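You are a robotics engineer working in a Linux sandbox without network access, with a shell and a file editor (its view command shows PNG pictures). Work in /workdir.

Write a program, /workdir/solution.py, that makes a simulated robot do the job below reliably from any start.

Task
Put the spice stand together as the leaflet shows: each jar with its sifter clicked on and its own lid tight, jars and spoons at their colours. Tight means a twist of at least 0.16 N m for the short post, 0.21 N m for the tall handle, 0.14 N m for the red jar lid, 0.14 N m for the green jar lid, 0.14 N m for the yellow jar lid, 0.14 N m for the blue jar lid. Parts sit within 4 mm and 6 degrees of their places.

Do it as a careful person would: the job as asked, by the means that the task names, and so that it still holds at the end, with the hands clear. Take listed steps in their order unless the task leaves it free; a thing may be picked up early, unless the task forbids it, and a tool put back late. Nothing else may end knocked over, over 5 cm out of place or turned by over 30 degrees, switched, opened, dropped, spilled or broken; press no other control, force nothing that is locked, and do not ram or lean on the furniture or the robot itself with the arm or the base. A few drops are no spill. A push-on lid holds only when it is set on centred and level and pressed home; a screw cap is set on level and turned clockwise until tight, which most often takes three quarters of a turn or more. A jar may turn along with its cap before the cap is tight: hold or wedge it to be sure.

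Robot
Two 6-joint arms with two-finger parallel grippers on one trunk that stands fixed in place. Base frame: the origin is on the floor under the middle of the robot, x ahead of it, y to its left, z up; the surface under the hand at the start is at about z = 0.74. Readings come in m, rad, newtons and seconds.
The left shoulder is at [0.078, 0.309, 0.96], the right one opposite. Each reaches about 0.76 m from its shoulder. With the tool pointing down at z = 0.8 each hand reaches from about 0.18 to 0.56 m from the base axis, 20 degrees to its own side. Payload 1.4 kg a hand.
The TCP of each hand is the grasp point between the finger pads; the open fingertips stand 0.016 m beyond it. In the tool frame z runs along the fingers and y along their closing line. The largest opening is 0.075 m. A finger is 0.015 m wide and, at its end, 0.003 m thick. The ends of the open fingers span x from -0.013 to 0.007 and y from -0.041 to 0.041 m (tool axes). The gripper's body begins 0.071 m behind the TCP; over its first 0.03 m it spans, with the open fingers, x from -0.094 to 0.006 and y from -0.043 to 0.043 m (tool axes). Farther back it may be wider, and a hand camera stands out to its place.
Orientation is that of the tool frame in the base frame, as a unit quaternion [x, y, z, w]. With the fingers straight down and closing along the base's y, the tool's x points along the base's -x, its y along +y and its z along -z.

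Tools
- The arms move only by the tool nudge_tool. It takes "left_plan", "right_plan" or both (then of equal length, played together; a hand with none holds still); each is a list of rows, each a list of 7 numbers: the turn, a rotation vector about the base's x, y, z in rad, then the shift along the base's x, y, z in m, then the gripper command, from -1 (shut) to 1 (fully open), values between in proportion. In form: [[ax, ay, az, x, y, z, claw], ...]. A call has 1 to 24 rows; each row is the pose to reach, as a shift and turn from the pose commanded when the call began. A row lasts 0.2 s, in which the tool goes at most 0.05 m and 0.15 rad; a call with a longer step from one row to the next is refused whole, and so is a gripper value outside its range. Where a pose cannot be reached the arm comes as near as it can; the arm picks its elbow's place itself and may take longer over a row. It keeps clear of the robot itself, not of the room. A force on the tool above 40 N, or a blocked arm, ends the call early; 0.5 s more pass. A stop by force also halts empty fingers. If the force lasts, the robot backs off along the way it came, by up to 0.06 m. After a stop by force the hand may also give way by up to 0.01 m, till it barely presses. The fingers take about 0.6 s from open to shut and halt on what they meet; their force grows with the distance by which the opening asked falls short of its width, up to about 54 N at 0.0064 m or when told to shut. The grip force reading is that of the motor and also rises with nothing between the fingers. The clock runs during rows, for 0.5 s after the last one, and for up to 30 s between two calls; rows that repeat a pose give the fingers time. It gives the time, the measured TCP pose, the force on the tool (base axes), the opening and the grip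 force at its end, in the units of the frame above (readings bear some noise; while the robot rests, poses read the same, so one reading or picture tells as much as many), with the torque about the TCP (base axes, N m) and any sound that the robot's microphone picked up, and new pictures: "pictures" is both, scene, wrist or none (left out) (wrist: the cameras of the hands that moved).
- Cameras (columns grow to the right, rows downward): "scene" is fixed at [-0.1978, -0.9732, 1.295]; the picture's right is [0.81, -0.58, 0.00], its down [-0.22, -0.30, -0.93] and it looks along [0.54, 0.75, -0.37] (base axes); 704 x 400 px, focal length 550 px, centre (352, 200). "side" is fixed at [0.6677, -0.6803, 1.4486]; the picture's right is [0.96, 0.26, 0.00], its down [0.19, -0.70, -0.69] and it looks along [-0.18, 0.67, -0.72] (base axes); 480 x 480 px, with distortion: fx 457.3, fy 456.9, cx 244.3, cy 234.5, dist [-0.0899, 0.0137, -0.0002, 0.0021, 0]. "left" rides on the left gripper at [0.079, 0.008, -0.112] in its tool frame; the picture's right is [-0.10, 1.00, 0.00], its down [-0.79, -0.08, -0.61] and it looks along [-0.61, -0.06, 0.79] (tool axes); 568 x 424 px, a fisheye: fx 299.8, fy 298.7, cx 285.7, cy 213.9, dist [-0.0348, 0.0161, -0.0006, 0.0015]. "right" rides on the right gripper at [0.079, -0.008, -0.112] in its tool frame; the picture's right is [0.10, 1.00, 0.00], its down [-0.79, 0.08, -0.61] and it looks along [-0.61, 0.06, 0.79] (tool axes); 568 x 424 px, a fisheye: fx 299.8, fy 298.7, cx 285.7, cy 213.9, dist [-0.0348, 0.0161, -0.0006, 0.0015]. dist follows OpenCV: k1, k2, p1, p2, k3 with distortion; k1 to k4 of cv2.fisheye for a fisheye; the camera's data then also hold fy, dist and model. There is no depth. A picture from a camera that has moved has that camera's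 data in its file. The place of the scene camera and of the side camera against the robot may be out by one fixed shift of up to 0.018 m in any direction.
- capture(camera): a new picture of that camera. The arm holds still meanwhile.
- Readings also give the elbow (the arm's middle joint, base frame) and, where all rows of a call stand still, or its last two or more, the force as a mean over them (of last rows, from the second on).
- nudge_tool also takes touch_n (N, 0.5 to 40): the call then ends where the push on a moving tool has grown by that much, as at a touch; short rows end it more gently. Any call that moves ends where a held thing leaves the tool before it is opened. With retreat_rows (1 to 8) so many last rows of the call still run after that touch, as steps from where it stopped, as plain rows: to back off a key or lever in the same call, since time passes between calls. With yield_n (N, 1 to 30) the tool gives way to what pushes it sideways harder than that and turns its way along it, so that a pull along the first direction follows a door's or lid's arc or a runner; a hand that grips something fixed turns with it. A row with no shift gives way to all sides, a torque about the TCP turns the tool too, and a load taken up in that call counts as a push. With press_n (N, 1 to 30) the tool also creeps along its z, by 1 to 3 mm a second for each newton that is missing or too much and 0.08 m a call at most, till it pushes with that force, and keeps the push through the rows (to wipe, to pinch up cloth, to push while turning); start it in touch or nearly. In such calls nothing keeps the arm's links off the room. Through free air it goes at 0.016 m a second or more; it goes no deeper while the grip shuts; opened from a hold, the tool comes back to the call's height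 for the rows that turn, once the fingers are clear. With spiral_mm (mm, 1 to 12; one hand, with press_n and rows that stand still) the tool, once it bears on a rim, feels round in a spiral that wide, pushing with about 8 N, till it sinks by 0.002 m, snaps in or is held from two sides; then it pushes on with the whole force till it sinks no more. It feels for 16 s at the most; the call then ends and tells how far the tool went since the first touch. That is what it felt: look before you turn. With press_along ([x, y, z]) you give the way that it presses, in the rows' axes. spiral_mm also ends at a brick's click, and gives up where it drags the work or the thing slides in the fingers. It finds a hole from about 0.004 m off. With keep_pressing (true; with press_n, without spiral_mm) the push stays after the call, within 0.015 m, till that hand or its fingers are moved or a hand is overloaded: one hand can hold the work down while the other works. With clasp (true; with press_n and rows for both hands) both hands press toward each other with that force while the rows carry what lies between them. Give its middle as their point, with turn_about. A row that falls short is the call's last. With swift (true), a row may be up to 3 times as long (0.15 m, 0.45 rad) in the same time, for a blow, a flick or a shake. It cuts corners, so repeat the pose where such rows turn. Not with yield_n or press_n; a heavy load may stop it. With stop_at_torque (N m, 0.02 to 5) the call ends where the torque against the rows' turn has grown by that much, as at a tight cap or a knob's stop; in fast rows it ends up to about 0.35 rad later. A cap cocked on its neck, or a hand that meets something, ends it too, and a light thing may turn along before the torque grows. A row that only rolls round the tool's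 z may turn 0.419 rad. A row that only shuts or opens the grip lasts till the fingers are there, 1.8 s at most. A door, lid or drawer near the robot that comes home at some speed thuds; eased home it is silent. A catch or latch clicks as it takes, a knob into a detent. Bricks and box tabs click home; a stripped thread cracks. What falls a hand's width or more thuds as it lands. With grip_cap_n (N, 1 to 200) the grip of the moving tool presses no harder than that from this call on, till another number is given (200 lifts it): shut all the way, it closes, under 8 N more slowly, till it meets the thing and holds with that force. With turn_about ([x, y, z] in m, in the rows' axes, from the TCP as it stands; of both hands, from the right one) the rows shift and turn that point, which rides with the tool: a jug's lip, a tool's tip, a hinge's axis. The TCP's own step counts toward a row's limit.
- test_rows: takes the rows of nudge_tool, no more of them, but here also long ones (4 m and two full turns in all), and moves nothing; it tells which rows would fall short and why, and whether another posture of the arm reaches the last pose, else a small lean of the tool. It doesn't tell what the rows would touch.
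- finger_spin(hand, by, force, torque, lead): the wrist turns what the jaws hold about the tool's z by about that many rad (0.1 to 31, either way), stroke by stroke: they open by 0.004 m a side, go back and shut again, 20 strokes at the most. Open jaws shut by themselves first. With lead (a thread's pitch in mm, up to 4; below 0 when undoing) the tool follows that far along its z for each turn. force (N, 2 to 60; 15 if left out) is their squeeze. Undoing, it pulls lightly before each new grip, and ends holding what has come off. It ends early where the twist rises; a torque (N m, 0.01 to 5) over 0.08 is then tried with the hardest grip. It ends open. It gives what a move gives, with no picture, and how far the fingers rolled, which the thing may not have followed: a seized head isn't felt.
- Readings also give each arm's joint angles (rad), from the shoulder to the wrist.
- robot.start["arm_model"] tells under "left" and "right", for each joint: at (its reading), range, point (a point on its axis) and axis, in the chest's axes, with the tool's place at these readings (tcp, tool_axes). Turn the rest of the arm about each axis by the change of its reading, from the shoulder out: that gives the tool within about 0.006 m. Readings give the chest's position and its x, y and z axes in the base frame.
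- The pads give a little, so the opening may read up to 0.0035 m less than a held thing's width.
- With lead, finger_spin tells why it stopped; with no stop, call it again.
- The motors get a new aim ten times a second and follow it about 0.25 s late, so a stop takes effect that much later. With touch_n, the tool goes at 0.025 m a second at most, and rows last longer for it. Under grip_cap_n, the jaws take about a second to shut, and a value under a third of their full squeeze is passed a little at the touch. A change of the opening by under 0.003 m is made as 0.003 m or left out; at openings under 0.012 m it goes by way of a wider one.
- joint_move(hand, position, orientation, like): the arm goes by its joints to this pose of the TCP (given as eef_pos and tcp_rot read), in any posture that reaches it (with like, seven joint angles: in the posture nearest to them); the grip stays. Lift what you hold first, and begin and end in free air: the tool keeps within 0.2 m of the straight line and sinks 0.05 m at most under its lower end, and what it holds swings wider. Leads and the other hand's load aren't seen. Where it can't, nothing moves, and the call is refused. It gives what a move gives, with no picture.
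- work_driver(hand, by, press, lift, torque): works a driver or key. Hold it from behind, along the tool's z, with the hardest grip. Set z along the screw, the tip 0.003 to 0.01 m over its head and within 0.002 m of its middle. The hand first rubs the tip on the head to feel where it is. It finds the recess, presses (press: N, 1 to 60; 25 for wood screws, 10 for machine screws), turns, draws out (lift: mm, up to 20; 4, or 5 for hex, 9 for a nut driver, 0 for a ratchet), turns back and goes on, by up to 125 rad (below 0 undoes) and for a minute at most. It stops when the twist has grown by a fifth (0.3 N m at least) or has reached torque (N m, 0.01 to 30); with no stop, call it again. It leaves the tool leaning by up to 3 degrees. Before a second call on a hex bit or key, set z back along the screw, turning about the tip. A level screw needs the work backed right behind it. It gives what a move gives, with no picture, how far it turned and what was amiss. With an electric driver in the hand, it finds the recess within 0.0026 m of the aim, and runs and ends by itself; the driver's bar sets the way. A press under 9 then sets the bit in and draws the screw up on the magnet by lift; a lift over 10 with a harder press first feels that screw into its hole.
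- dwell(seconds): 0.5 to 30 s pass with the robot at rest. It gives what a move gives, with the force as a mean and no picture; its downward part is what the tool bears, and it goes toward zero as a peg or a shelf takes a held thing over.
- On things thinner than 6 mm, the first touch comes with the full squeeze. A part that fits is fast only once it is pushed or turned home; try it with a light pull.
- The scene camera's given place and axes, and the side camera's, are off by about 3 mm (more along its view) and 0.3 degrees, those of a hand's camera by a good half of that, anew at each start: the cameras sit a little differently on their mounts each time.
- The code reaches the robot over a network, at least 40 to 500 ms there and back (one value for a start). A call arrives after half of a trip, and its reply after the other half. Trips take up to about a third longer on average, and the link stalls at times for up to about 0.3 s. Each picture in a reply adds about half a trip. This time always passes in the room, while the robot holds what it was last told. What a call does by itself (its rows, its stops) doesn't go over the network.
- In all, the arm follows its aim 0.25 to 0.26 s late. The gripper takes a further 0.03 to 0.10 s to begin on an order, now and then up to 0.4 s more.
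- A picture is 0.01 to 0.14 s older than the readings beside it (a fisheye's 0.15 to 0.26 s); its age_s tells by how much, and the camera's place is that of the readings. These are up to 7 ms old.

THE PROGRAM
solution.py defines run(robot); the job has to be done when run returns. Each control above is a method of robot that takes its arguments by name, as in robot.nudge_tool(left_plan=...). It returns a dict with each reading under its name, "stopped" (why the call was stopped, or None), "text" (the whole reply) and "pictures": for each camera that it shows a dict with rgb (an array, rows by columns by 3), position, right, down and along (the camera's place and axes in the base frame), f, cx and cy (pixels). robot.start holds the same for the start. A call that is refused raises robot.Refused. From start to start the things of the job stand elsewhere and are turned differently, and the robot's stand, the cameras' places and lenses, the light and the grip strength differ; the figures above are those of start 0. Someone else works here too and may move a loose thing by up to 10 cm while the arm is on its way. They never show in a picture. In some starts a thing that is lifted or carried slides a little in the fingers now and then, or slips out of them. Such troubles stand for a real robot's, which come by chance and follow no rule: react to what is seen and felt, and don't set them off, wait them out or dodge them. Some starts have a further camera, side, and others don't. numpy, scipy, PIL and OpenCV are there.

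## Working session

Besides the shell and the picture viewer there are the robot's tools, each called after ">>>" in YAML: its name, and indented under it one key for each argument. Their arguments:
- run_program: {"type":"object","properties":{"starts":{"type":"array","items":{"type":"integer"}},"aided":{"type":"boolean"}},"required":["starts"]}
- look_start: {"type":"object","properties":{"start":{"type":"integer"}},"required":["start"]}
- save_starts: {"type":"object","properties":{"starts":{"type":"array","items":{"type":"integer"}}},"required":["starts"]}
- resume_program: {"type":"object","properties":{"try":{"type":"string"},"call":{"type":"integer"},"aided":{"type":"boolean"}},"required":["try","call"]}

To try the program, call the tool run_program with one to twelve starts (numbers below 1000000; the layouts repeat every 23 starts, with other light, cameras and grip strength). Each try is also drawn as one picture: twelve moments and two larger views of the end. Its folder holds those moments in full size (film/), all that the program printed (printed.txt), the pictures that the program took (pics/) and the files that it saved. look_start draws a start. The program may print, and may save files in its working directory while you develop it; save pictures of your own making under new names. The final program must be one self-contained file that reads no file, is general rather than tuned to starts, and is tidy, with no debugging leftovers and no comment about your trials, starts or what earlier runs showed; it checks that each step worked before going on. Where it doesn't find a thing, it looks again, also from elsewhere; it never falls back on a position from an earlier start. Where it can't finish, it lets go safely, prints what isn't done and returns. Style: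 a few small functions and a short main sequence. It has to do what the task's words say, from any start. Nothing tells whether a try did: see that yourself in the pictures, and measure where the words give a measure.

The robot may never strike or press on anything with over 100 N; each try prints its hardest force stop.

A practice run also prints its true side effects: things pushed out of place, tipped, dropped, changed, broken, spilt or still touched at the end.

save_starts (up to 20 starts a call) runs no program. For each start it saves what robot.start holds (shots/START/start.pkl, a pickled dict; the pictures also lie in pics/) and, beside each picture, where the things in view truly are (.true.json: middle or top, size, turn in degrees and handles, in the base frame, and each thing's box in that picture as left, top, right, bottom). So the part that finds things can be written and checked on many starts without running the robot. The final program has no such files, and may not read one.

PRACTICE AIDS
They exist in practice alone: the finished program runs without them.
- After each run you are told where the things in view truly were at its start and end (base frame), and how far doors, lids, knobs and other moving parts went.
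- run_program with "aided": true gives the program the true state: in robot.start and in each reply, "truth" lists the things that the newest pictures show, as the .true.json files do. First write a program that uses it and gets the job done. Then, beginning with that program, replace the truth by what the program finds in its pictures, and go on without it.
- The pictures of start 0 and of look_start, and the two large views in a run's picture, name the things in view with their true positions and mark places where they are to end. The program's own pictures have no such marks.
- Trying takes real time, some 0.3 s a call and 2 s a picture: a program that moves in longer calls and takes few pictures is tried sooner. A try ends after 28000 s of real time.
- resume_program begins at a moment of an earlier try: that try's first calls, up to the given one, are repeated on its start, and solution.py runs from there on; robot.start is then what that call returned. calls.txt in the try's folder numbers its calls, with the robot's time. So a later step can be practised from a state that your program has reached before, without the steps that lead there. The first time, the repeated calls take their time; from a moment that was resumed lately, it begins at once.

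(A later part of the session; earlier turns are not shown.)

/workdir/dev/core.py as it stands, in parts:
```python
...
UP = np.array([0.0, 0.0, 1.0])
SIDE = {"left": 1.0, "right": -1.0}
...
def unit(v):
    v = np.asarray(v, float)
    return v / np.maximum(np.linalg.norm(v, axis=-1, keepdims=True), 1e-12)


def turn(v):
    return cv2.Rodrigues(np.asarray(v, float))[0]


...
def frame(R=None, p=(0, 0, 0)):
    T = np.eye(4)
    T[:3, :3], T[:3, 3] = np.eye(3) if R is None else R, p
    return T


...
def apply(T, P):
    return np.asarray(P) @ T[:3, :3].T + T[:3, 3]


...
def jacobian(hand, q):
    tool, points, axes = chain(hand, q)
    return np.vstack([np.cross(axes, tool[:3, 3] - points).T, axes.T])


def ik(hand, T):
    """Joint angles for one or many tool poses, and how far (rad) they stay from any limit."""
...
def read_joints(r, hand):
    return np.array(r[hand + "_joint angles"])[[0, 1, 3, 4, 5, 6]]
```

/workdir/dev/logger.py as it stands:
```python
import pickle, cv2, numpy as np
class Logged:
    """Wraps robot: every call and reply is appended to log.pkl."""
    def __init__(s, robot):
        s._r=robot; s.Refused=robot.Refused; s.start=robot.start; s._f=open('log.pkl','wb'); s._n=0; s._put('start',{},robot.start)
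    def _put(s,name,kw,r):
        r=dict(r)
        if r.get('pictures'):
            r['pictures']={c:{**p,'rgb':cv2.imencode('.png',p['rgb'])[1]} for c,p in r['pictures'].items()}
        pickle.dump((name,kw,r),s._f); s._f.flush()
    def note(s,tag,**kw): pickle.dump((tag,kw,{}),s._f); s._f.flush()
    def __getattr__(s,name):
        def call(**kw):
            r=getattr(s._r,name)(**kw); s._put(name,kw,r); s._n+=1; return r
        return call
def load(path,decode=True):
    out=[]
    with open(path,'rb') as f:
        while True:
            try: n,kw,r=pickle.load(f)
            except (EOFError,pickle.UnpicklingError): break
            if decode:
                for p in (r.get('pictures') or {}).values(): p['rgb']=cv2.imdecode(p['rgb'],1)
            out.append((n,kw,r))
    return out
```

>>> run_program:
  starts: [0,23,46]
  aided: true

```text
start 0: the program crashed; ended at 199 s after 217 calls; force stops 0; side effects: none; picture: runs/006_start0/film.png
truly, at the start (base frame, m): spice stand base middle [0.499, -0.066, 0.754], turned -89.0 degrees; holder plate middle [0.664, 0.133, 0.763], turned -87.0 degrees; paprika spice jar middle [0.364, -0.202, 0.785], turned 170.0 degrees; red measuring spoon middle [0.369, 0.142, 0.746], turned -170.0 degrees; sage spice jar middle [0.476, -0.197, 0.785], turned -96.0 degrees; green measuring spoon middle [0.432, 0.171, 0.746], turned -176.0 degrees; mustard spice jar middle [0.598, -0.253, 0.785], turned -66.0 degrees; yellow measuring spoon middle [0.493, 0.155, 0.745], turned 179.0 degrees; allspice spice jar middle [0.63, -0.095, 0.785], turned -21.0 degrees; blue measuring spoon middle [0.54, 0.166, 0.745], turned 168.0 degrees; short post middle [0.728, -0.205, 0.753], turned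 -90.0 degrees; tall handle middle [0.718, -0.025, 0.753], turned 13.0 degrees; white sifter middle [0.372, 0.044, 0.744], turned -84.0 degrees; red jar lid middle [0.588, -0.339, 0.75], turned -97.0 degrees; white sifter middle [0.45, 0.058, 0.744], turned 82.0 degrees; green jar lid middle [0.696, -0.314, 0.75], turned -90.0 degrees
truly, at the end (base frame, m): spice stand base middle [0.499, -0.066, 0.754], turned -89.0 degrees; holder plate middle [0.664, 0.133, 0.763], turned -87.0 degrees; paprika spice jar middle [0.364, -0.202, 0.785], turned 170.0 degrees; red measuring spoon middle [0.369, 0.142, 0.746], turned -170.0 degrees; sage spice jar middle [0.476, -0.197, 0.785], turned -96.0 degrees; green measuring spoon middle [0.432, 0.171, 0.746], turned -176.0 degrees; mustard spice jar middle [0.598, -0.253, 0.785], turned -66.0 degrees; yellow measuring spoon middle [0.493, 0.155, 0.745], turned 179.0 degrees; allspice spice jar middle [0.63, -0.095, 0.785], turned -21.0 degrees; blue measuring spoon middle [0.54, 0.166, 0.745], turned 168.0 degrees; short post middle [0.728, -0.205, 0.753], turned -90.0 degrees; tall handle middle [0.718, -0.025, 0.753], turned 13.0 degrees; white sifter middle [0.372, 0.044, 0.744], turned -84.0 degrees; red jar lid middle [0.588, -0.339, 0.75], turned -97.0 degrees; white sifter middle [0.45, 0.058, 0.744], turned 82.0 degrees; green jar lid middle [0.696, -0.314, 0.75], turned -90.0 degrees
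real 196.0794153213501
Traceback (most recent call last):
  File "solution.py", line 41, in run
    jm('right',tool_pose([0.40,-0.10,0.98],0.5))
    ~~^^^^^^^^^^^^^^^^^^^^^^^^^^^^^^^^^^^^^^^^^^
  File "solution.py", line 9, in jm
    r=robot.joint_move(hand=h,position=T[:3,3].tolist(),orientation=Rot.from_matrix(T[:3,:3]).as_quat().tolist())
  File "/workdir/dev/logger.py", line 14, in call
    r=getattr(s._r,name)(**kw); s._put(name,kw,r); s._n+=1; return r
Refused: it found no way there; nothing moved

start 23: the program crashed; ended at 147 s after 217 calls; force stops 0; side effects: none; picture: runs/006_start23/film.png
truly, at the start (base frame, m): spice stand base middle [0.499, -0.066, 0.754], turned -89.0 degrees; holder plate middle [0.664, 0.133, 0.763], turned -87.0 degrees; paprika spice jar middle [0.364, -0.202, 0.785], turned 170.0 degrees; red measuring spoon middle [0.369, 0.142, 0.746], turned -170.0 degrees; sage spice jar middle [0.476, -0.197, 0.785], turned -96.0 degrees; green measuring spoon middle [0.432, 0.171, 0.746], turned -176.0 degrees; mustard spice jar middle [0.598, -0.253, 0.785], turned -66.0 degrees; yellow measuring spoon middle [0.493, 0.155, 0.745], turned 179.0 degrees; allspice spice jar middle [0.63, -0.095, 0.785], turned -21.0 degrees; blue measuring spoon middle [0.54, 0.166, 0.745], turned 168.0 degrees; short post middle [0.728, -0.205, 0.753], turned -90.0 degrees; tall handle middle [0.718, -0.025, 0.753], turned 13.0 degrees; white sifter middle [0.372, 0.044, 0.744], turned -84.0 degrees; red jar lid middle [0.588, -0.339, 0.75], turned -97.0 degrees; white sifter middle [0.45, 0.058, 0.744], turned 82.0 degrees; green jar lid middle [0.696, -0.314, 0.75], turned -90.0 degrees
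truly, at the end (base frame, m): spice stand base middle [0.499, -0.066, 0.754], turned -89.0 degrees; holder plate middle [0.664, 0.133, 0.763], turned -87.0 degrees; paprika spice jar middle [0.364, -0.202, 0.785], turned 170.0 degrees; red measuring spoon middle [0.369, 0.142, 0.746], turned -170.0 degrees; sage spice jar middle [0.476, -0.197, 0.785], turned -96.0 degrees; green measuring spoon middle [0.432, 0.171, 0.746], turned -176.0 degrees; mustard spice jar middle [0.598, -0.253, 0.785], turned -66.0 degrees; yellow measuring spoon middle [0.493, 0.155, 0.745], turned 179.0 degrees; allspice spice jar middle [0.63, -0.095, 0.785], turned -21.0 degrees; blue measuring spoon middle [0.54, 0.166, 0.745], turned 168.0 degrees; short post middle [0.728, -0.205, 0.753], turned -90.0 degrees; tall handle middle [0.718, -0.025, 0.753], turned 13.0 degrees; white sifter middle [0.372, 0.044, 0.744], turned -84.0 degrees; red jar lid middle [0.588, -0.339, 0.75], turned -97.0 degrees; white sifter middle [0.45, 0.058, 0.744], turned 82.0 degrees; green jar lid middle [0.696, -0.314, 0.75], turned -90.0 degrees
real 162.12243509292603
Traceback (most recent call last):
  File "solution.py", line 41, in run
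    jm('right',tool_pose([0.40,-0.10,0.98],0.5))
    ~~^^^^^^^^^^^^^^^^^^^^^^^^^^^^^^^^^^^^^^^^^^
  File "solution.py", line 9, in jm
    r=robot.joint_move(hand=h,position=T[:3,3].tolist(),orientation=Rot.from_matrix(T[:3,:3]).as_quat().tolist())
  File "/workdir/dev/logger.py", line 14, in call
    r=getattr(s._r,name)(**kw); s._put(name,kw,r); s._n+=1; return r
Refused: it found no way there; nothing moved

start 46: the program crashed; ended at 253 s after 217 calls; force stops 0; side effects: none; picture: runs/006_start46/film.png
truly, at the start (base frame, m): spice stand base middle [0.499, -0.066, 0.754], turned -89.0 degrees; holder plate middle [0.664, 0.133, 0.763], turned -87.0 degrees; paprika spice jar middle [0.364, -0.202, 0.785], turned 170.0 degrees; red measuring spoon middle [0.369, 0.142, 0.746], turned -170.0 degrees; sage spice jar middle [0.476, -0.197, 0.785], turned -96.0 degrees; green measuring spoon middle [0.432, 0.171, 0.746], turned -176.0 degrees; mustard spice jar middle [0.598, -0.253, 0.785], turned -66.0 degrees; yellow measuring spoon middle [0.493, 0.155, 0.745], turned 179.0 degrees; allspice spice jar middle [0.63, -0.095, 0.785], turned -21.0 degrees; blue measuring spoon middle [0.54, 0.166, 0.745], turned 168.0 degrees; short post middle [0.728, -0.205, 0.753], turned -90.0 degrees; tall handle middle [0.718, -0.025, 0.753], turned 13.0 degrees; white sifter middle [0.372, 0.044, 0.744], turned -84.0 degrees; red jar lid middle [0.588, -0.339, 0.75], turned -97.0 degrees; white sifter middle [0.45, 0.058, 0.744], turned 82.0 degrees; green jar lid middle [0.696, -0.314, 0.75], turned -90.0 degrees
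truly, at the end (base frame, m): spice stand base middle [0.499, -0.066, 0.754], turned -89.0 degrees; holder plate middle [0.664, 0.133, 0.763], turned -87.0 degrees; paprika spice jar middle [0.364, -0.202, 0.785], turned 170.0 degrees; red measuring spoon middle [0.369, 0.142, 0.746], turned -170.0 degrees; sage spice jar middle [0.476, -0.197, 0.785], turned -96.0 degrees; green measuring spoon middle [0.432, 0.171, 0.746], turned -176.0 degrees; mustard spice jar middle [0.598, -0.253, 0.785], turned -66.0 degrees; yellow measuring spoon middle [0.493, 0.155, 0.745], turned 179.0 degrees; allspice spice jar middle [0.63, -0.095, 0.785], turned -21.0 degrees; blue measuring spoon middle [0.54, 0.166, 0.745], turned 168.0 degrees; short post middle [0.728, -0.205, 0.753], turned -90.0 degrees; tall handle middle [0.718, -0.025, 0.753], turned 13.0 degrees; white sifter middle [0.372, 0.044, 0.744], turned -84.0 degrees; red jar lid middle [0.588, -0.339, 0.75], turned -97.0 degrees; white sifter middle [0.45, 0.058, 0.744], turned 82.0 degrees; green jar lid middle [0.696, -0.314, 0.75], turned -90.0 degrees
real 219.77961564064026
Traceback (most recent call last):
  File "solution.py", line 41, in run
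    jm('right',tool_pose([0.40,-0.10,0.98],0.5))
    ~~^^^^^^^^^^^^^^^^^^^^^^^^^^^^^^^^^^^^^^^^^^
  File "solution.py", line 9, in jm
    r=robot.joint_move(hand=h,position=T[:3,3].tolist(),orientation=Rot.from_matrix(T[:3,:3]).as_quat().tolist())
  File "/workdir/dev/logger.py", line 14, in call
    r=getattr(s._r,name)(**kw); s._put(name,kw,r); s._n+=1; return r
Refused: it found no way there; nothing moved
```

```bash
cd /workdir; for d in runs/006*; do stat -c '%y %n' $d/solution.py $d/log.pkl $d/film.png; done; cat > /tmp/t.py <<'E'
import sys; sys.path.insert(0,'/workdir/dev')
from core import *
from logger import load
np.set_printoptions(precision=4,suppress=True,linewidth=170)
import matplotlib
E
cat > /tmp/t.py <<'E'
import sys; sys.path.insert(0,'/workdir/dev')
from core import *
from logger import load
np.set_printoptions(precision=3,suppress=True,linewidth=170)
for s in (0,23,46):
  L=load(f'/workdir/runs/006_start{s}/log.pkl',False)
  for h in SIDE:
    E=[];Tau=[];D=[];K=[];C=[]; qp=None
    for i,(n,kw,r) in enumerate(L):
        if n=='cmd' and kw['hand']==h:
            r=L[i-1][2]; q=read_joints(r,h); qc=ik(h,kw['T'])[0]
            tau=jacobian(h,q).T@np.r_[r[h+'_force'],r[h+'_moment']]
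            if qp is not None: E.append(qc-q);Tau.append(tau);D.append(q-qp);K.append(L[i-1][0]);C.append(qc-qcp)
            qp=q;qcp=qc
    E,Tau,D,C=map(np.array,(E,Tau,D,C)); nud=np.array([k=='nudge_tool' for k in K])
    print(s,h)
    for j in range(6):
        A=np.c_[E[:,j],np.ones(len(E))]; c=np.linalg.lstsq(A,Tau[:,j],rcond=None)[0]
        mv=np.abs(D[:,j])>0.002
        e=E[:,j]*np.sign(D[:,j])*1000
        print('  j',j,'tau=k e+c',c,'res %.3f'%np.std(A@c-Tau[:,j]),' lag jm %.1f+-%.1f'%(e[mv&~nud].mean(),e[mv&~nud].std()),'nudge %.1f+-%.1f'%(e[mv&nud].mean(),e[mv&nud].std()),'max %.1f mean %.1f'%(np.abs(E[:,j]).max()*1000,E[:,j].mean()*1000))
    if s==0 and h=='left':
        for k in range(3,26): print(K[k][:5],'dcmd',np.round(C[k]*1000),'dq',np.round(D[k]*1000),'err',np.round(E[k]*1000))
E
python3 /tmp/t.py
```

```text
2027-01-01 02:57:19.365866942 +0000 runs/006_start0/solution.py
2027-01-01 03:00:36.543999433 +0000 runs/006_start0/log.pkl
1970-01-01 00:00:00.000000000 +0000 runs/006_start0/film.png
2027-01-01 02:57:19.796876966 +0000 runs/006_start23/solution.py
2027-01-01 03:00:02.719998197 +0000 runs/006_start23/log.pkl
1970-01-01 00:00:00.000000000 +0000 runs/006_start23/film.png
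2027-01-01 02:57:19.604343138 +0000 runs/006_start46/solution.py
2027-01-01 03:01:00.245321076 +0000 runs/006_start46/log.pkl
1970-01-01 00:00:00.000000000 +0000 runs/006_start46/film.png
0 left
  j 0 tau=k e+c [-32.21   -0.039] res 0.449  lag jm 2.4+-3.8 nudge 2.7+-2.5 max 7.9 mean 0.0
  j 1 tau=k e+c [30.17   0.253] res 0.560  lag jm 15.2+-5.4 nudge 10.4+-5.9 max 28.6 mean -2.8
  j 2 tau=k e+c [-126.14    -0.008] res 1.030  lag jm 11.4+-5.8 nudge 8.4+-3.5 max 34.4 mean -0.3
  j 3 tau=k e+c [68.949  0.126] res 0.897  lag jm 13.1+-4.8 nudge 9.0+-5.3 max 28.5 mean -1.5
  j 4 tau=k e+c [-2.378  0.01 ] res 0.163  lag jm 8.9+-2.3 nudge 7.5+-4.6 max 14.3 mean 0.4
  j 5 tau=k e+c [-3.065  0.013] res 0.165  lag jm 6.3+-3.1 nudge 5.5+-3.7 max 12.6 mean -0.1
joint dcmd [ -81. -402.  567. -209. -690. -632.] dq [ -78. -370.  539. -178. -670. -634.] err [ -8. -17.  14. -15. -11.  -5.]
nudge dcmd [-1. -0. -3.  6.  1. -4.] dq [-5. -6.  0.  0.  0. -3.] err [ -4. -12.  11.  -9. -10.  -7.]
nudge dcmd [ 0. -1.  2. -1.  1. -1.] dq [0. 0. 5. 0. 0. 0.] err [ -4. -13.   7. -11.  -9.  -8.]
nudge dcmd [-3. -6.  2.  5. -7. -2.] dq [ -7.  -3.   0.   0. -12.  -5.] err [ -0. -16.   9.  -6.  -5.  -4.]
nudge dcmd [  9.   3.   6. -22.  16.  22.] dq [  7.  -2.   9. -20.   5.  12.] err [  1. -11.   6.  -8.   7.   6.]
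nudge dcmd [-27.  28.  21. -47. -33. -20.] dq [-20.   5.  16. -40. -16.  -9.] err [ -6.  13.  11. -15. -10.  -5.]
nudge dcmd [ -2.  16. -82.  64. -47.  36.] dq [ -5.  20. -65.  44. -47.  25.] err [ -3.   9.  -7.   5. -10.   6.]
joint dcmd [ 423.  521. -947.  679.  471.  159.] dq [ 419.  511. -934.  667.  451.  160.] err [  1.  19. -19.  18.  10.   5.]
joint dcmd [-283.  -14.    7.   30.  -15. -335.] dq [-288.    2.   -7.   33.    0. -323.] err [ 6.  3. -5. 15. -6. -7.]
joint dcmd [-237.  -20.  177.  -69. -158. -391.] dq [-235.    1.  161.  -44. -158. -392.] err [  4. -18.  11. -10.  -6.  -6.]
joint dcmd [  96.   77. -188.  155.  110. -857.] dq [  96.   47. -168.  136.   98. -859.] err [ 4. 13. -8.  9.  6. -4.]
nudge dcmd [  2. -41.  13.  -4.  31.  16.] dq [ 0. -6.  4.  0. 23.  5.] err [  5. -23.   0.   5.  14.   7.]
nudge dcmd [ 3. -8. 13. -8.  3.  4.] dq [  3. -14.  12.  -5.   5.   5.] err [  5. -16.   1.   3.  12.   7.]
nudge dcmd [ -4.  10.  56. -87.   7. -23.] dq [  0.   1.  44. -70.  11.  -7.] err [  1.  -7.  13. -15.   8.  -9.]
nudge dcmd [  6.  34. -67.  44.   1.   2.] dq [  3.  14. -44.  21.   1.   2.] err [  4.  13. -10.   8.   8.  -9.]
nudge dcmd [  0.   4. -11.  11.   0.  -2.] dq [  0.   0. -11.   5.   0.  -2.] err [  4.  16. -10.  15.   8. -10.]
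nudge dcmd [   4.  144. -231.   85.  -33.   33.] dq [   4.  147. -233.   91.  -19.   18.] err [ 4. 14. -8.  8. -6.  6.]
joint dcmd [ 163.  167. -198.   90.  -32. 1016.] dq [ 164.  152. -171.   70.  -31. 1019.] err [  3.  29. -34.  29.  -8.   3.]
joint dcmd [ 157. -363.  645. -566.   81. 1905.] dq [ 155. -313.  602. -522.   64. 1906.] err [  5. -21.   8. -16.   9.   2.]
joint dcmd [ -494.  -239.   268.   -40.  -201. -1819.] dq [ -487.  -244.   274.   -50.  -181. -1812.] err [ -3. -16.   3.  -6. -11.  -5.]
joint dcmd [ 117. -351.  472. -189.    6.  -81.] dq [ 109. -354.  471. -189.   -2.  -80.] err [  5. -12.   4.  -6.  -3.  -6.]
nudge dcmd [-10.   1. -46.  93. -52. -29.] dq [ -4.   1. -30.  75. -45. -24.] err [ -1. -12. -12.  12. -10. -11.]
nudge dcmd [ 6.  0. -6.  2.  7.  7.] dq [ 2.  0. -7.  2.  0.  0.] err [  4. -12. -11.  11.  -3.  -4.]
0 right
  j 0 tau=k e+c [-41.948   0.088] res 0.276  lag jm 3.2+-3.5 nudge 4.0+-2.8 max 8.2 mean -0.3
  j 1 tau=k e+c [30.077  0.157] res 0.717  lag jm 15.0+-4.0 nudge 12.2+-8.0 max 25.7 mean -3.2
  j 2 tau=k e+c [-109.308    0.056] res 1.427  lag jm 10.3+-4.7 nudge 5.9+-6.4 max 22.0 mean 1.2
  j 3 tau=k e+c [47.022  0.001] res 1.340  lag jm 7.9+-5.8 nudge 8.0+-6.1 max 23.1 mean -1.4
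  j 4 tau=k e+c [-2.839 -0.04 ] res 0.132  lag jm 8.8+-2.8 nudge 7.2+-5.9 max 17.2 mean 0.3
  j 5 tau=k e+c [-9.747 -0.032] res 0.201  lag jm 6.3+-2.1 nudge 6.1+-4.6 max 13.4 mean -1.1
23 left
  j 0 tau=k e+c [-17.275  -0.035] res 0.465  lag jm 2.8+-3.6 nudge 2.6+-2.9 max 7.8 mean -0.2
  j 1 tau=k e+c [24.555  0.157] res 0.530  lag jm 14.6+-5.4 nudge 9.7+-12.3 max 27.6 mean -2.3
  j 2 tau=k e+c [-112.958   -0.042] res 0.966  lag jm 10.0+-6.1 nudge 10.5+-7.8 max 27.7 mean -0.3
  j 3 tau=k e+c [59.535  0.056] res 0.988  lag jm 12.5+-5.0 nudge 10.9+-6.3 max 22.3 mean -1.1
  j 4 tau=k e+c [-3.733  0.014] res 0.162  lag jm 8.0+-2.7 nudge 8.2+-3.4 max 13.4 mean -0.6
  j 5 tau=k e+c [-4.821 -0.011] res 0.167  lag jm 6.9+-2.7 nudge 6.1+-3.3 max 13.3 mean -0.7
23 right
  j 0 tau=k e+c [-40.111   0.018] res 0.325  lag jm 3.2+-2.9 nudge 4.1+-2.8 max 9.2 mean 0.2
  j 1 tau=k e+c [27.679  0.07 ] res 0.715  lag jm 14.9+-3.7 nudge 8.8+-11.0 max 24.3 mean -2.3
  j 2 tau=k e+c [-110.576   -0.242] res 1.250  lag jm 10.6+-6.2 nudge 4.2+-7.9 max 26.6 mean -0.3
  j 3 tau=k e+c [55.048 -0.175] res 1.204  lag jm 8.9+-6.1 nudge 8.2+-6.6 max 19.7 mean -0.2
  j 4 tau=k e+c [ 1.722 -0.026] res 0.139  lag jm 9.1+-2.8 nudge 8.7+-3.3 max 16.2 mean 0.2
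  j 5 tau=k e+c [-7.851  0.004] res 0.174  lag jm 6.6+-2.6 nudge 7.4+-3.5 max 13.6 mean -1.2
46 left
  j 0 tau=k e+c [-25.731   0.005] res 0.509  lag jm 2.8+-4.0 nudge 2.6+-2.9 max 8.9 mean 0.3
  j 1 tau=k e+c [32.477  0.199] res 0.610  lag jm 14.9+-5.6 nudge 13.1+-4.7 max 20.9 mean -2.8
  j 2 tau=k e+c [-148.51    -0.219] res 1.126  lag jm 10.3+-4.2 nudge 7.9+-3.8 max 19.4 mean -0.9
  j 3 tau=k e+c [69.437  0.03 ] res 1.075  lag jm 12.6+-4.3 nudge 8.6+-4.2 max 20.1 mean -1.3
  j 4 tau=k e+c [-0.572  0.004] res 0.163  lag jm 8.6+-3.0 nudge 7.0+-3.8 max 17.0 mean 0.1
  j 5 tau=k e+c [-5.191  0.005] res 0.188  lag jm 5.9+-2.7 nudge 6.5+-3.1 max 13.7 mean 0.1
46 right
  j 0 tau=k e+c [-36.106  -0.013] res 0.299  lag jm 3.2+-3.7 nudge 3.3+-3.0 max 9.2 mean 0.5
  j 1 tau=k e+c [35.31   0.062] res 0.716  lag jm 15.1+-3.3 nudge 10.4+-9.9 max 24.9 mean -2.9
  j 2 tau=k e+c [-149.281   -0.109] res 1.119  lag jm 10.7+-4.9 nudge 6.6+-5.7 max 22.6 mean 0.7
  j 3 tau=k e+c [84.452 -0.072] res 1.245  lag jm 9.1+-4.8 nudge 9.5+-4.7 max 19.7 mean -1.1
  j 4 tau=k e+c [-0.766 -0.007] res 0.149  lag jm 9.5+-2.4 nudge 8.1+-4.3 max 13.6 mean 1.1
  j 5 tau=k e+c [-11.293  -0.009] res 0.211  lag jm 6.8+-2.5 nudge 5.9+-4.0 max 13.6 mean -1.0
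```

```bash
cd /workdir; python3 -c "
import pickle,cv2,numpy as np
L=pickle.load(open('runs/005_start0/log.pkl','rb'))
ims=[r['pictures'][h]['rgb'][::-1,::-1,::-1] for h,r in L[1:]]
z=lambda im,x0,y0,w,h,f: cv2.resize(np.ascontiguousarray(im[y0:y0+h,x0:x0+w]),None,fx=f,fy=f,interpolation=cv2.INTER_CUBIC)
a=z(ims[6],140,215,260,150,3); b=z(ims[6],308,150,260,150,3); c=z(ims[1],0,170,260,200,3); d=z(ims[1],230,170,260,200,3)
e=z(ims[7],120,200,195,195,4); f=z(ims[8],170,150,260,260,3)
cv2.imwrite('pics/a.png',np.vstack([np.hstack([a,b]),np.hstack([c,d]),np.hstack([e,f])]))
"
```

```text
(no output)
```

View /workdir/pics/a.png

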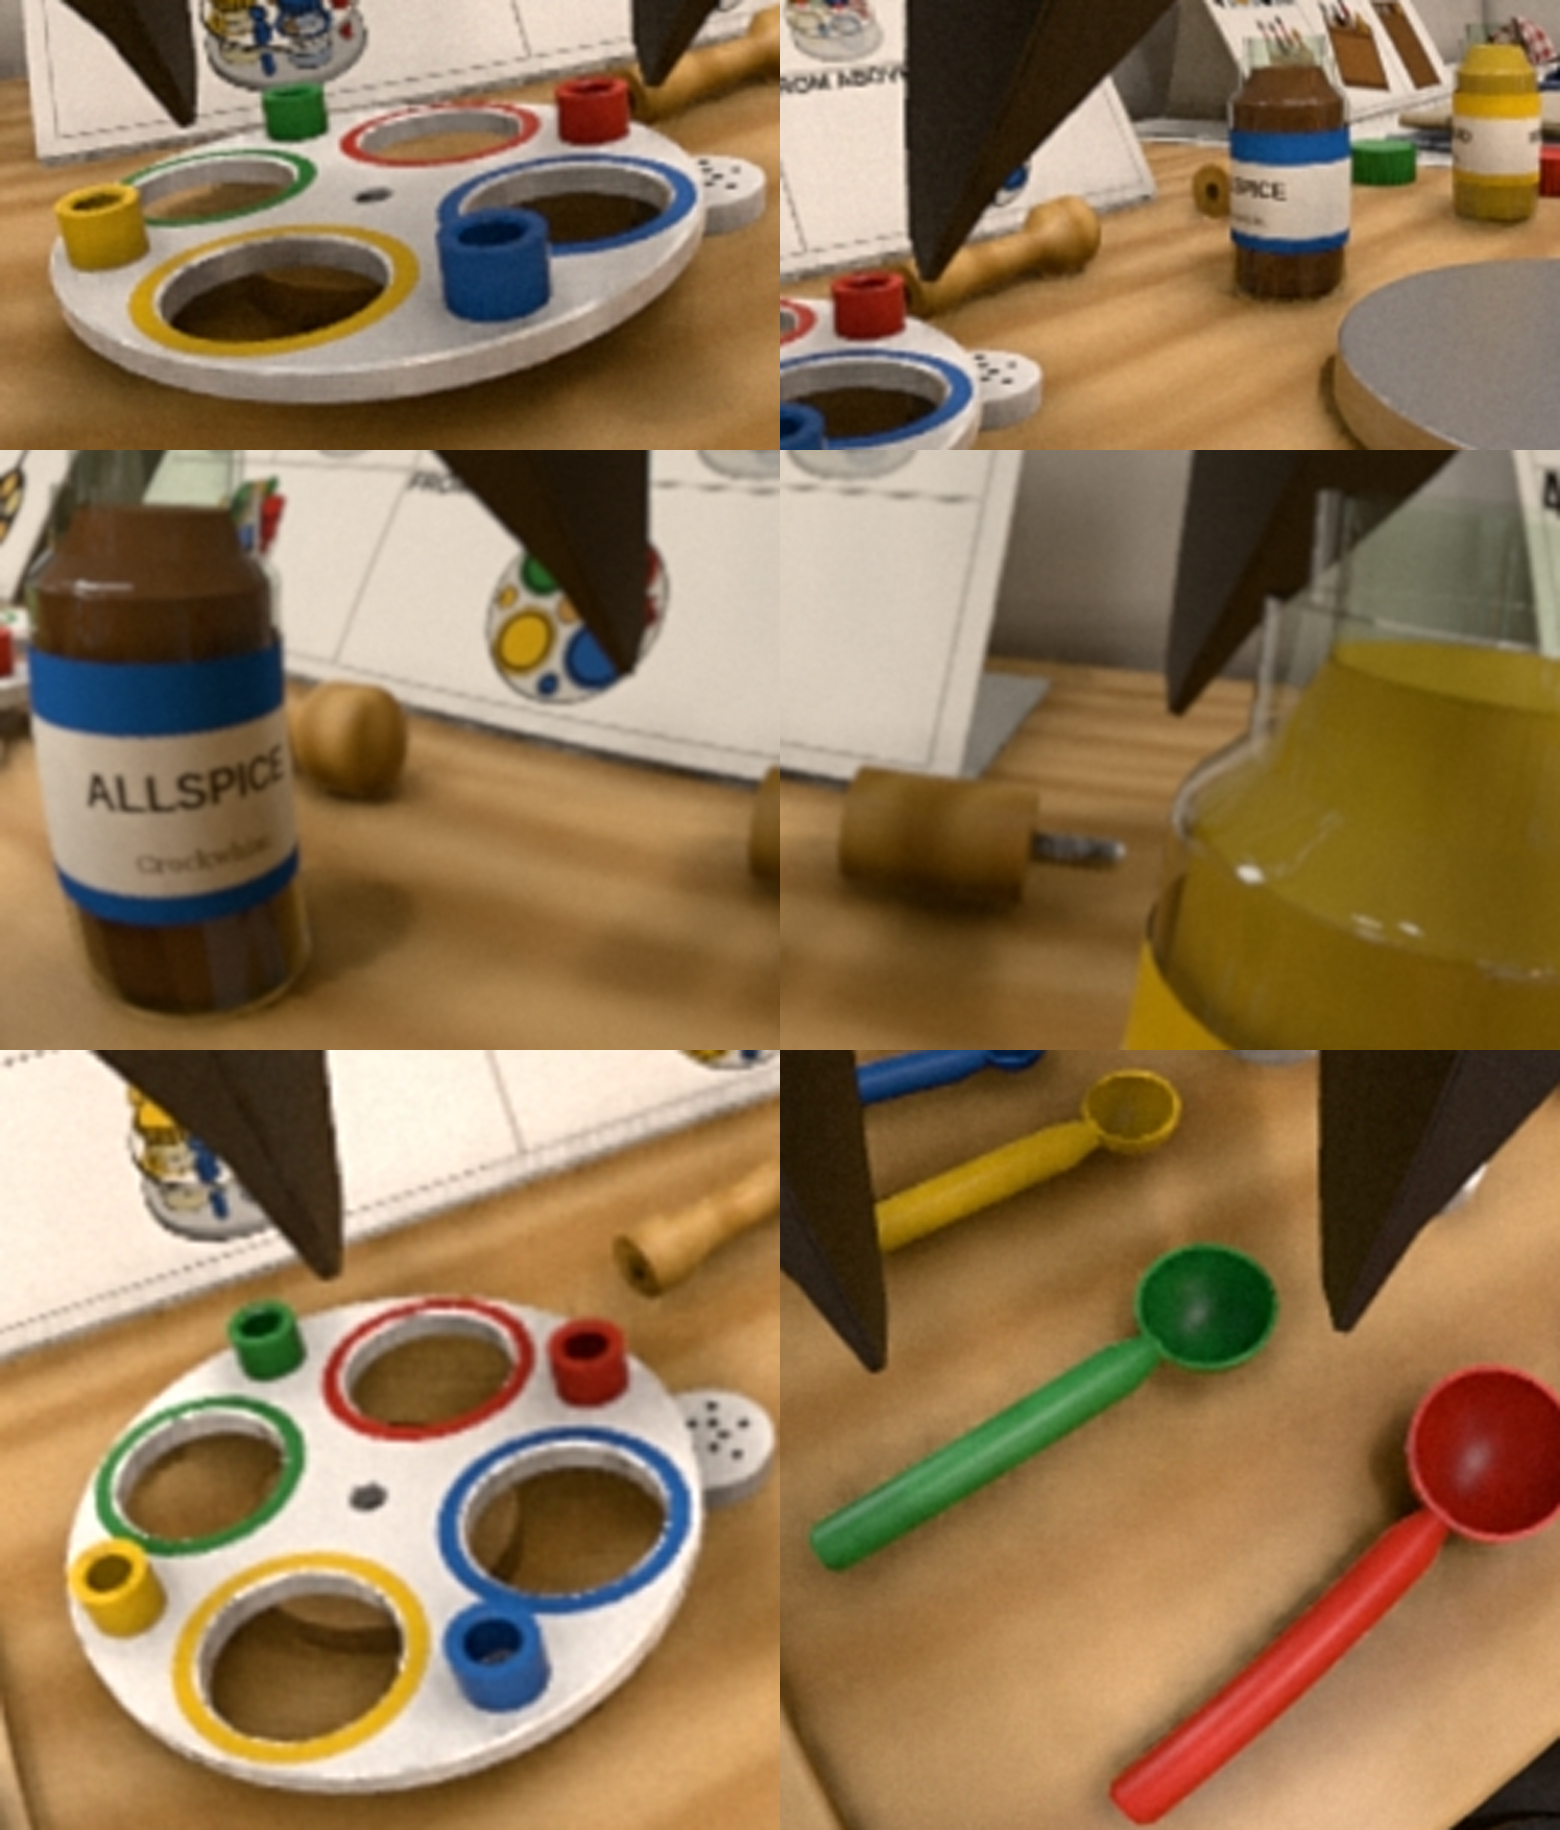

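```bash
cd /workdir; cat > dev/vis0.py <<'E'
"""First, parameterised shape models (for measuring)."""
from core import *
COL=["red","green","yellow","blue"]
P0=dict(lid_r=.023,lid_h=.0205,sif_r=.0185,sif_h=.009,base_h=.016,base_r=.082,
 jar_r=.023,band0=.019,band1=.024,band2=.047,band3=.057,spice_z=.079,spice_r=.014,spice_r0=.0205,spice_z0=.067,
 pl_t=.008,pl_r=.082,ring_o=.031,ring_i=.0265,sock_r=.0095,sock_i=.006,sock_z=.022,pl_hole=.004)
for c,a in zip(COL,(45,135,225,315)):
    P0['hr_'+c]=.048; P0['ha_'+c]=np.radians(a); P0['sr_'+c]=.069; P0['sa_'+c]=np.radians(a-45)
def pol(r,a,z=0): return np.array([r*np.cos(a),r*np.sin(a),z])
class Cam:
    def __init__(s,p):
        s.T=frame(np.array([p['right'],p['down'],p['along']]).T,p['position'])
        s.T[:3,:3]=Rot.from_matrix(s.T[:3,:3]).as_matrix()
        s.f=np.array([p['f'],p['fy']]); s.c=np.array([p['cx'],p['cy']])-0.5; s.k=p['dist']; s.rgb=p['rgb']
        s.lab=cv2.GaussianBlur(cv2.cvtColor(p['rgb'].astype(np.float32)/255,cv2.COLOR_RGB2Lab),(0,0),0.6)
    def pix(s,P,T=None):
        T=s.T if T is None else T
        X=(P-T[:3,3])@T[:3,:3]; r=np.hypot(X[...,0],X[...,1])+1e-12; t=np.arctan2(r,X[...,2]); t2=t*t; k=s.k
        return X[...,:2]*(t*(1+t2*(k[0]+t2*(k[1]+t2*(k[2]+t2*k[3]))))/r)[...,None]*s.f+s.c
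def ring(eye,c,r,colour,mode,inward=1,n=40):
    """mode: 'all', 'top' (outline part of an upper edge), 'foot' (outline part of a lower edge), 'front' (on a wall)"""
    a=np.linspace(0,2*np.pi,n,endpoint=False); N=np.c_[np.cos(a),np.sin(a),0*a]; P=c+r*N
    wall=(unit(eye-P)*N).sum(1); above=eye[2]>c[2]
    t=np.c_[-N[:,1],N[:,0],0*a]; inside=-N*inward
    if mode=='all': ok=np.full(n,above)
    elif mode=='top': ok=(wall<-0.03) if above else (wall>0.03)
    elif mode=='foot': ok=(wall>0.03) if above else wall<-0.03
    else: ok=wall>0.15; inside=np.tile([0,0,inward],(n,1))
    return P,t,inside,ok,[colour]*n
def flank(eye,c,r0,z0,r1,z1,colour,n=5):
    e=eye-c; s=np.tile((np.arange(n)+.5)/n,2); r=r0+(r1-r0)*s; z=z0+(z1-z0)*s; k=(r1-r0)/(z1-z0)
    co=(r+(e[2]-z)*k)/np.hypot(e[0],e[1]); a=np.arctan2(e[1],e[0])+np.repeat([1,-1],n)*np.arccos(np.clip(co,-1,1))
    N=np.c_[np.cos(a),np.sin(a),0*a]
    return c+N*r[:,None]+z[:,None]*UP,N*k+UP,-N,np.abs(co)<0.95,[colour]*(2*n)
def contours(kind,colour,eye,p):
    O=np.zeros(3); Z=lambda z:np.array([0,0,z])
    if kind=='lid': L=[ring(eye,Z(p['lid_h']),p['lid_r'],colour,'top'),ring(eye,O,p['lid_r'],colour,'foot'),flank(eye,O,p['lid_r'],0,p['lid_r'],p['lid_h'],colour,3)]
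    if kind=='sifter': L=[ring(eye,Z(p['sif_h']),p['sif_r'],'white','top'),ring(eye,O,p['sif_r'],'white','foot')]
    if kind=='base': L=[ring(eye,Z(p['base_h']),p['base_r'],'white','all',n=100)]
    if kind=='jar':
        r=p['jar_r']
        L=[ring(eye,Z(p['band1']),r,'white','front',1),ring(eye,Z(p['band2']),r,'white','front',-1),flank(eye,O,r,p['band1'],r,p['band2'],'white'),
           ring(eye,Z(p['band0']),r,colour,'front',1),ring(eye,Z(p['band3']),r,colour,'front',-1),ring(eye,Z(p['spice_z']),p['spice_r'],'any','all')]
    if kind=='plate':
        L=[ring(eye,Z(p['pl_t']),p['pl_r'],'white','top',n=100),ring(eye,O,p['pl_r'],'white','foot',n=100)]
        for c in COL:
            h=pol(p['hr_'+c],p['ha_'+c],p['pl_t']); s=pol(p['sr_'+c],p['sa_'+c])
            L+=[ring(eye,h,p['ring_o'],c,'all'),ring(eye,h,p['ring_i'],c,'all',-1),ring(eye,s+Z(p['sock_z']),p['sock_r'],c,'top',n=16),ring(eye,s+Z(p['pl_t']),p['sock_r'],c,'foot',n=16),flank(eye,s,p['sock_r'],p['pl_t'],p['sock_r'],p['sock_z'],c,2)]
    return [np.concatenate(x) for x in zip(*L)]
def match(lab,cls):
    L,a,b=lab[...,0],lab[...,1],lab[...,2]; C=np.hypot(a,b)/(L+16); h=np.degrees(np.arctan2(b,a))
    d=lambda h0,w:np.abs((h-h0+180)%360-180)<w
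    return {'red':d(35,20)&(C>.7),'green':d(130,25)&(C>.4),'blue':d(-80,50)&(C>.2),'yellow':d(86,9)&(C>.7),'white':(C<.3)&(L>28),'any':L>8}[cls]
def edges(cam,P,t,inside,cls,reach):
    u=cam.pix(P); tt=unit(cam.pix(P+t*1e-4)-u); n=np.c_[-tt[:,1],tt[:,0]]
    n*=-np.sign(((cam.pix(P+inside*1e-4)-u)*n).sum(1))[:,None]
    s=np.arange(-reach-2.5,reach+2.51,0.5); g=(u[:,None]+n[:,None]*s[:,None]).astype(np.float32)
    prof=cv2.remap(cam.lab,g[...,0],g[...,1],cv2.INTER_CUBIC)
    G=np.linalg.norm((prof[:,2:]-prof[:,:-2])*[.7,1,1],axis=2); G=np.pad(G,((0,0),(1,1)))
    ok=np.zeros(G.shape,bool)
    for c in set(cls):
        m=cls==c; ok[m,5:-5]=match(prof[m,1:-9],c)&((~match(prof[m,9:-1],c)) if c!='any' else True)&(prof[m,9:-1,0]>14)
    ok[:,1:-1]&=(G[:,1:-1]>=G[:,2:])&(G[:,1:-1]>=G[:,:-2])&(G[:,1:-1]>2.5)
    sc=ok*np.sqrt(G)*np.exp(-.5*(s/reach*1.3)**2); k=sc.argmax(1).clip(1,len(s)-2); i=np.arange(len(k))
    a,b,c=G[i,k-1],G[i,k],G[i,k+1]; off=s[k]+0.25*(a-c)/np.minimum(a-2*b+c,-1e-6)
    good=(sc.max(1)>0)&(np.linalg.norm((u-cam.c)/cam.f,axis=1)<1.0)&(u>4).all(1)&(u<[563,419]).all(1)
    return u+n*np.where(good,off,0)[:,None],n,good
E
cat > dev/measure0.py <<'E'
import sys; sys.path.insert(0,'/workdir/dev')
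from vis0 import *
from logger import load
from scipy.optimize import least_squares
import pickle
np.set_printoptions(precision=4,suppress=True,linewidth=170)
JAR={'paprika':'red','sage':'green','mustard':'yellow','allspice':'blue'}
def parse(t):
    n=t['name']; w=n.split()
    if 'lid' in n: return 'lid',w[0]
    if 'jar' in n: return 'jar',JAR[w[0]]
    if 'sifter' in n: return 'sifter','white'
    if 'base' in n: return 'base','white'
    if 'plate' in n: return 'plate','white'
    return None,None
def pictures(path):
    L=load(path); last=None
    for n,kw,r in L:
        if 'time_s' in r: last=r
        if n=='capture' and kw['camera'] in SIDE: yield kw['camera'],last,r
if __name__=='__main__':
    TH={}; pics=[]
    for s in (0,23,46):
        for h,rd,r in pictures(f'/workdir/runs/006_start{s}/log.pkl'):
            tr=r['truth']; tr=tr['things'] if isinstance(tr,dict) else tr
            if not pics: print(r['truth'] if len(str(r['truth']))<600 else str(r['truth'])[:600])
            pics.append((s,h,rd,r['pictures'][h],tr))
            for t in tr: TH[t['name'],tuple(t['centre'])]=t
    for k,t in sorted(TH.items()): print(k,t['yaw'])
    print(len(pics))
E
python3 dev/measure0.py
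```

```text
[{'name': 'spice stand base', 'centre': [0.499, -0.066, 0.754], 'size': [0.164, 0.164, 0.028], 'yaw': -89.0, 'tilt': 0, 'foot_top_z': [0.74, 0.768]}, {'name': 'holder plate', 'centre': [0.664, 0.133, 0.763], 'size': [0.164, 0.164, 0.022], 'yaw': -87.0, 'tilt': 0, 'foot_top_z': [0.752, 0.774]}, {'name': 'paprika spice jar', 'centre': [0.364, -0.202, 0.785], 'size': [0.046, 0.046, 0.091], 'yaw': 170.0, 'tilt': 0, 'foot_top_z': [0.74, 0.831]}, {'name': 'red measuring spoon', 'centre': [0.369, 0.142, 0.746], 'size': [0.036, 0.019, 0.112], 'yaw': -170.0, 'tilt': 84, 'foot_top_z': [0.731, 0.761]}, {
('allspice spice jar', (0.63, -0.095, 0.785)) -21.0
('blue measuring spoon', (0.54, 0.166, 0.745)) 168.0
('green jar lid', (0.696, -0.314, 0.75)) -90.0
('green measuring spoon', (0.432, 0.171, 0.746)) -176.0
('holder plate', (0.664, 0.133, 0.763)) -87.0
('mustard spice jar', (0.598, -0.253, 0.785)) -66.0
('paprika spice jar', (0.364, -0.202, 0.785)) 170.0
('red jar lid', (0.588, -0.339, 0.75)) -97.0
('red measuring spoon', (0.369, 0.142, 0.746)) -170.0
('sage spice jar', (0.476, -0.197, 0.785)) -96.0
('short post', (0.728, -0.205, 0.753)) -90.0
('spice stand base', (0.499, -0.066, 0.754)) -89.0
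('tall handle', (0.718, -0.025, 0.753)) 13.0
('white sifter', (0.372, 0.044, 0.744)) -84.0
('white sifter', (0.45, 0.058, 0.744)) 82.0
('yellow measuring spoon', (0.493, 0.155, 0.745)) 179.0
264
```

```bash
cd /workdir; sed -i 's/^COL=.*/COL=["green","yellow","blue","red"]/' dev/vis0.py; cat > dev/measure1.py <<'E'
from measure0 import *
TH=[('base','white',[.499,-.066,.74],0),('plate','white',[.664,.133,.752],np.radians(3)),('jar','red',[.364,-.202,.74],0),('jar','green',[.476,-.197,.74],0),('jar','yellow',[.598,-.253,.74],0),('jar','blue',[.63,-.095,.74],0),
('lid','red',[.588,-.339,.74],0),('lid','green',[.696,-.314,.74],0),('sifter','white',[.372,.044,.74],0),('sifter','white',[.45,.058,.74],0)]
TH=[dict(kind=k,colour=c,T=frame(turn([0,0,a]),p)) for k,c,p,a in TH]
def body(t):
    a=np.linspace(0,6.28,12,endpoint=False); c=lambda r,z:np.c_[r*np.cos(a),r*np.sin(a),z+0*a]
    k=t['kind']
    if k=='lid': return [(c(.017,.02),t['colour'])]
    if k=='sifter': return [(c(.013,.009),'white')]
    if k=='base': return [(c(.074,.016),'white')]
    if k=='plate': return [(c(.029,.008)+pol(.048,P0['ha_'+x]),x) for x in COL]
    return []
def coarse(cam):
    maps={c:cv2.GaussianBlur(match(cam.lab,c).astype(np.float32),(0,0),2) for c in COL+['white']}
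    pts=[(apply(t['T'],P),c) for t in TH for P,c in body(t)]
    pts=[(P,c,1) for P,c in pts]+[(apply(t['T'],P*[f,f,1]),c,-.7) for t in TH for P,c in body(t) for f in [{'lid':2.1,'sifter':2.1,'base':1.25}.get(t['kind'])] if f]
    best=(-1e9,None)
    g=np.stack(np.meshgrid(*[np.arange(-.13,.131,.0125)]*2,np.arange(-.1,.101,.025)),-1).reshape(-1,3)
    Rs=Rot.from_rotvec(g).as_matrix(); sc=-3*(g**2).sum(1)/.01
    for P,c,w in pts:
        X=np.einsum('pi,kij->kpj',(P-cam.T[:3,3])@cam.T[:3,:3],Rs); u=np.round(cam.pix(X,np.eye(4))).astype(int)
        ok=(u>=0).all(-1)&(u<[568,424]).all(-1); sc+=w*(maps[c][u[...,1].clip(0,423),u[...,0].clip(0,567)]*ok).sum(1)
    return cam.T@frame(Rs[sc.argmax()])
def handmask(cam):
    m=(cam.lab[...,0]<26).astype(np.uint8); m[330:]=1; m[:165]=0
    return cv2.dilate(cv2.morphologyEx(m,cv2.MORPH_OPEN,np.ones((5,5))),np.ones((9,9)))>0
def observe(cam,p,reach):
    out=[]; hm=handmask(cam)
    for i,t in enumerate(TH):
        eye=apply(inv(t['T']),cam.T[:3,3]); P,tg,ins,ok,cls=contours(t['kind'],t['colour'],eye,p)
        R=t['T'][:3,:3]; W=apply(t['T'],P); uv,n,good=edges(cam,W,tg@R.T,ins@R.T,cls,reach)
        ui=np.round(uv).astype(int); good&=ok&~hm[ui[:,1].clip(0,423),ui[:,0].clip(0,567)]
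        if good.sum()>5: out.append((i,np.nonzero(good)[0],uv[good],n[good],W[good],eye))
    return out
def pnp(cam,p):
    for reach in (9,6,4,3):
        ob=observe(cam,p,reach)
        if len(ob)<2: return None
        W,uv,n=[np.concatenate([o[k] for o in ob]) for k in (4,2,3)]; T0=cam.T
        f=lambda x:np.r_[((cam.pix(W,T0@frame(turn(x[:3]),x[3:]))-uv)*n).sum(1),x[:3]*10,x[3:]*50]
        s=least_squares(f,np.zeros(6),loss='cauchy',f_scale=reach/5,x_scale=[1,1,1,.3,.3,.3]); cam.T=T0@frame(turn(s.x[:3]),s.x[3:])
    return ob,np.median(np.abs(s.fun)),len(W)
def draw(cam,p,ob=None,f=2):
    im=cv2.resize(cam.rgb[...,::-1],None,fx=f,fy=f,interpolation=cv2.INTER_CUBIC)
    for t in TH:
        P,tg,ins,ok,cls=contours(t['kind'],t['colour'],apply(inv(t['T']),cam.T[:3,3]),p)
        for u in cam.pix(apply(t['T'],P[ok])): cv2.circle(im,tuple(np.round(((u+.5)*f-.5)*8).astype(int)),8,(255,0,255),-1,cv2.LINE_AA,3)
    return im
if __name__=='__main__':
    D=[]
    for s in (0,23,46):
        for h,rd,r in pictures(f'/workdir/runs/006_start{s}/log.pkl'):
            cam=Cam(r['pictures'][h]); cam.read=cam.T.copy(); cam.T=coarse(cam); res=pnp(cam,P0)
            if res is None: continue
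            D.append(dict(s=s,h=h,rd={k:v for k,v in rd.items() if k not in('text','truth','pictures')},pic=r['pictures'][h],T=cam.T,read=cam.read,med=res[1],n=res[2],k=len(res[0])))
    pickle.dump(D,open('/workdir/dev/D0.pkl','wb'))
    print(len(D),np.percentile([d['med'] for d in D],[10,50,90]),np.percentile([d['n'] for d in D],[10,50,90]))
    ims=[]
    for d in (D[5],D[20],D[60],D[100]):
        cam=Cam(d['pic']); cam.T=d['T']; ims.append(draw(cam,P0)[:660,100:1000]); print(d['med'],d['n'])
    cv2.imwrite('/workdir/pics/a.png',np.vstack([np.hstack(ims[:2]),np.hstack(ims[2:])]))
E
cd dev; time python3 measure1.py
```

```text
264 [0.4252 0.4794 0.6233] [371.6 499.  630.4]
0.618005041122629 752
0.4528273005407877 505
0.4227006032712227 524
0.6465535597439982 536
real	1m1.955s
user	1m1.190s
sys	0m1.195s
```

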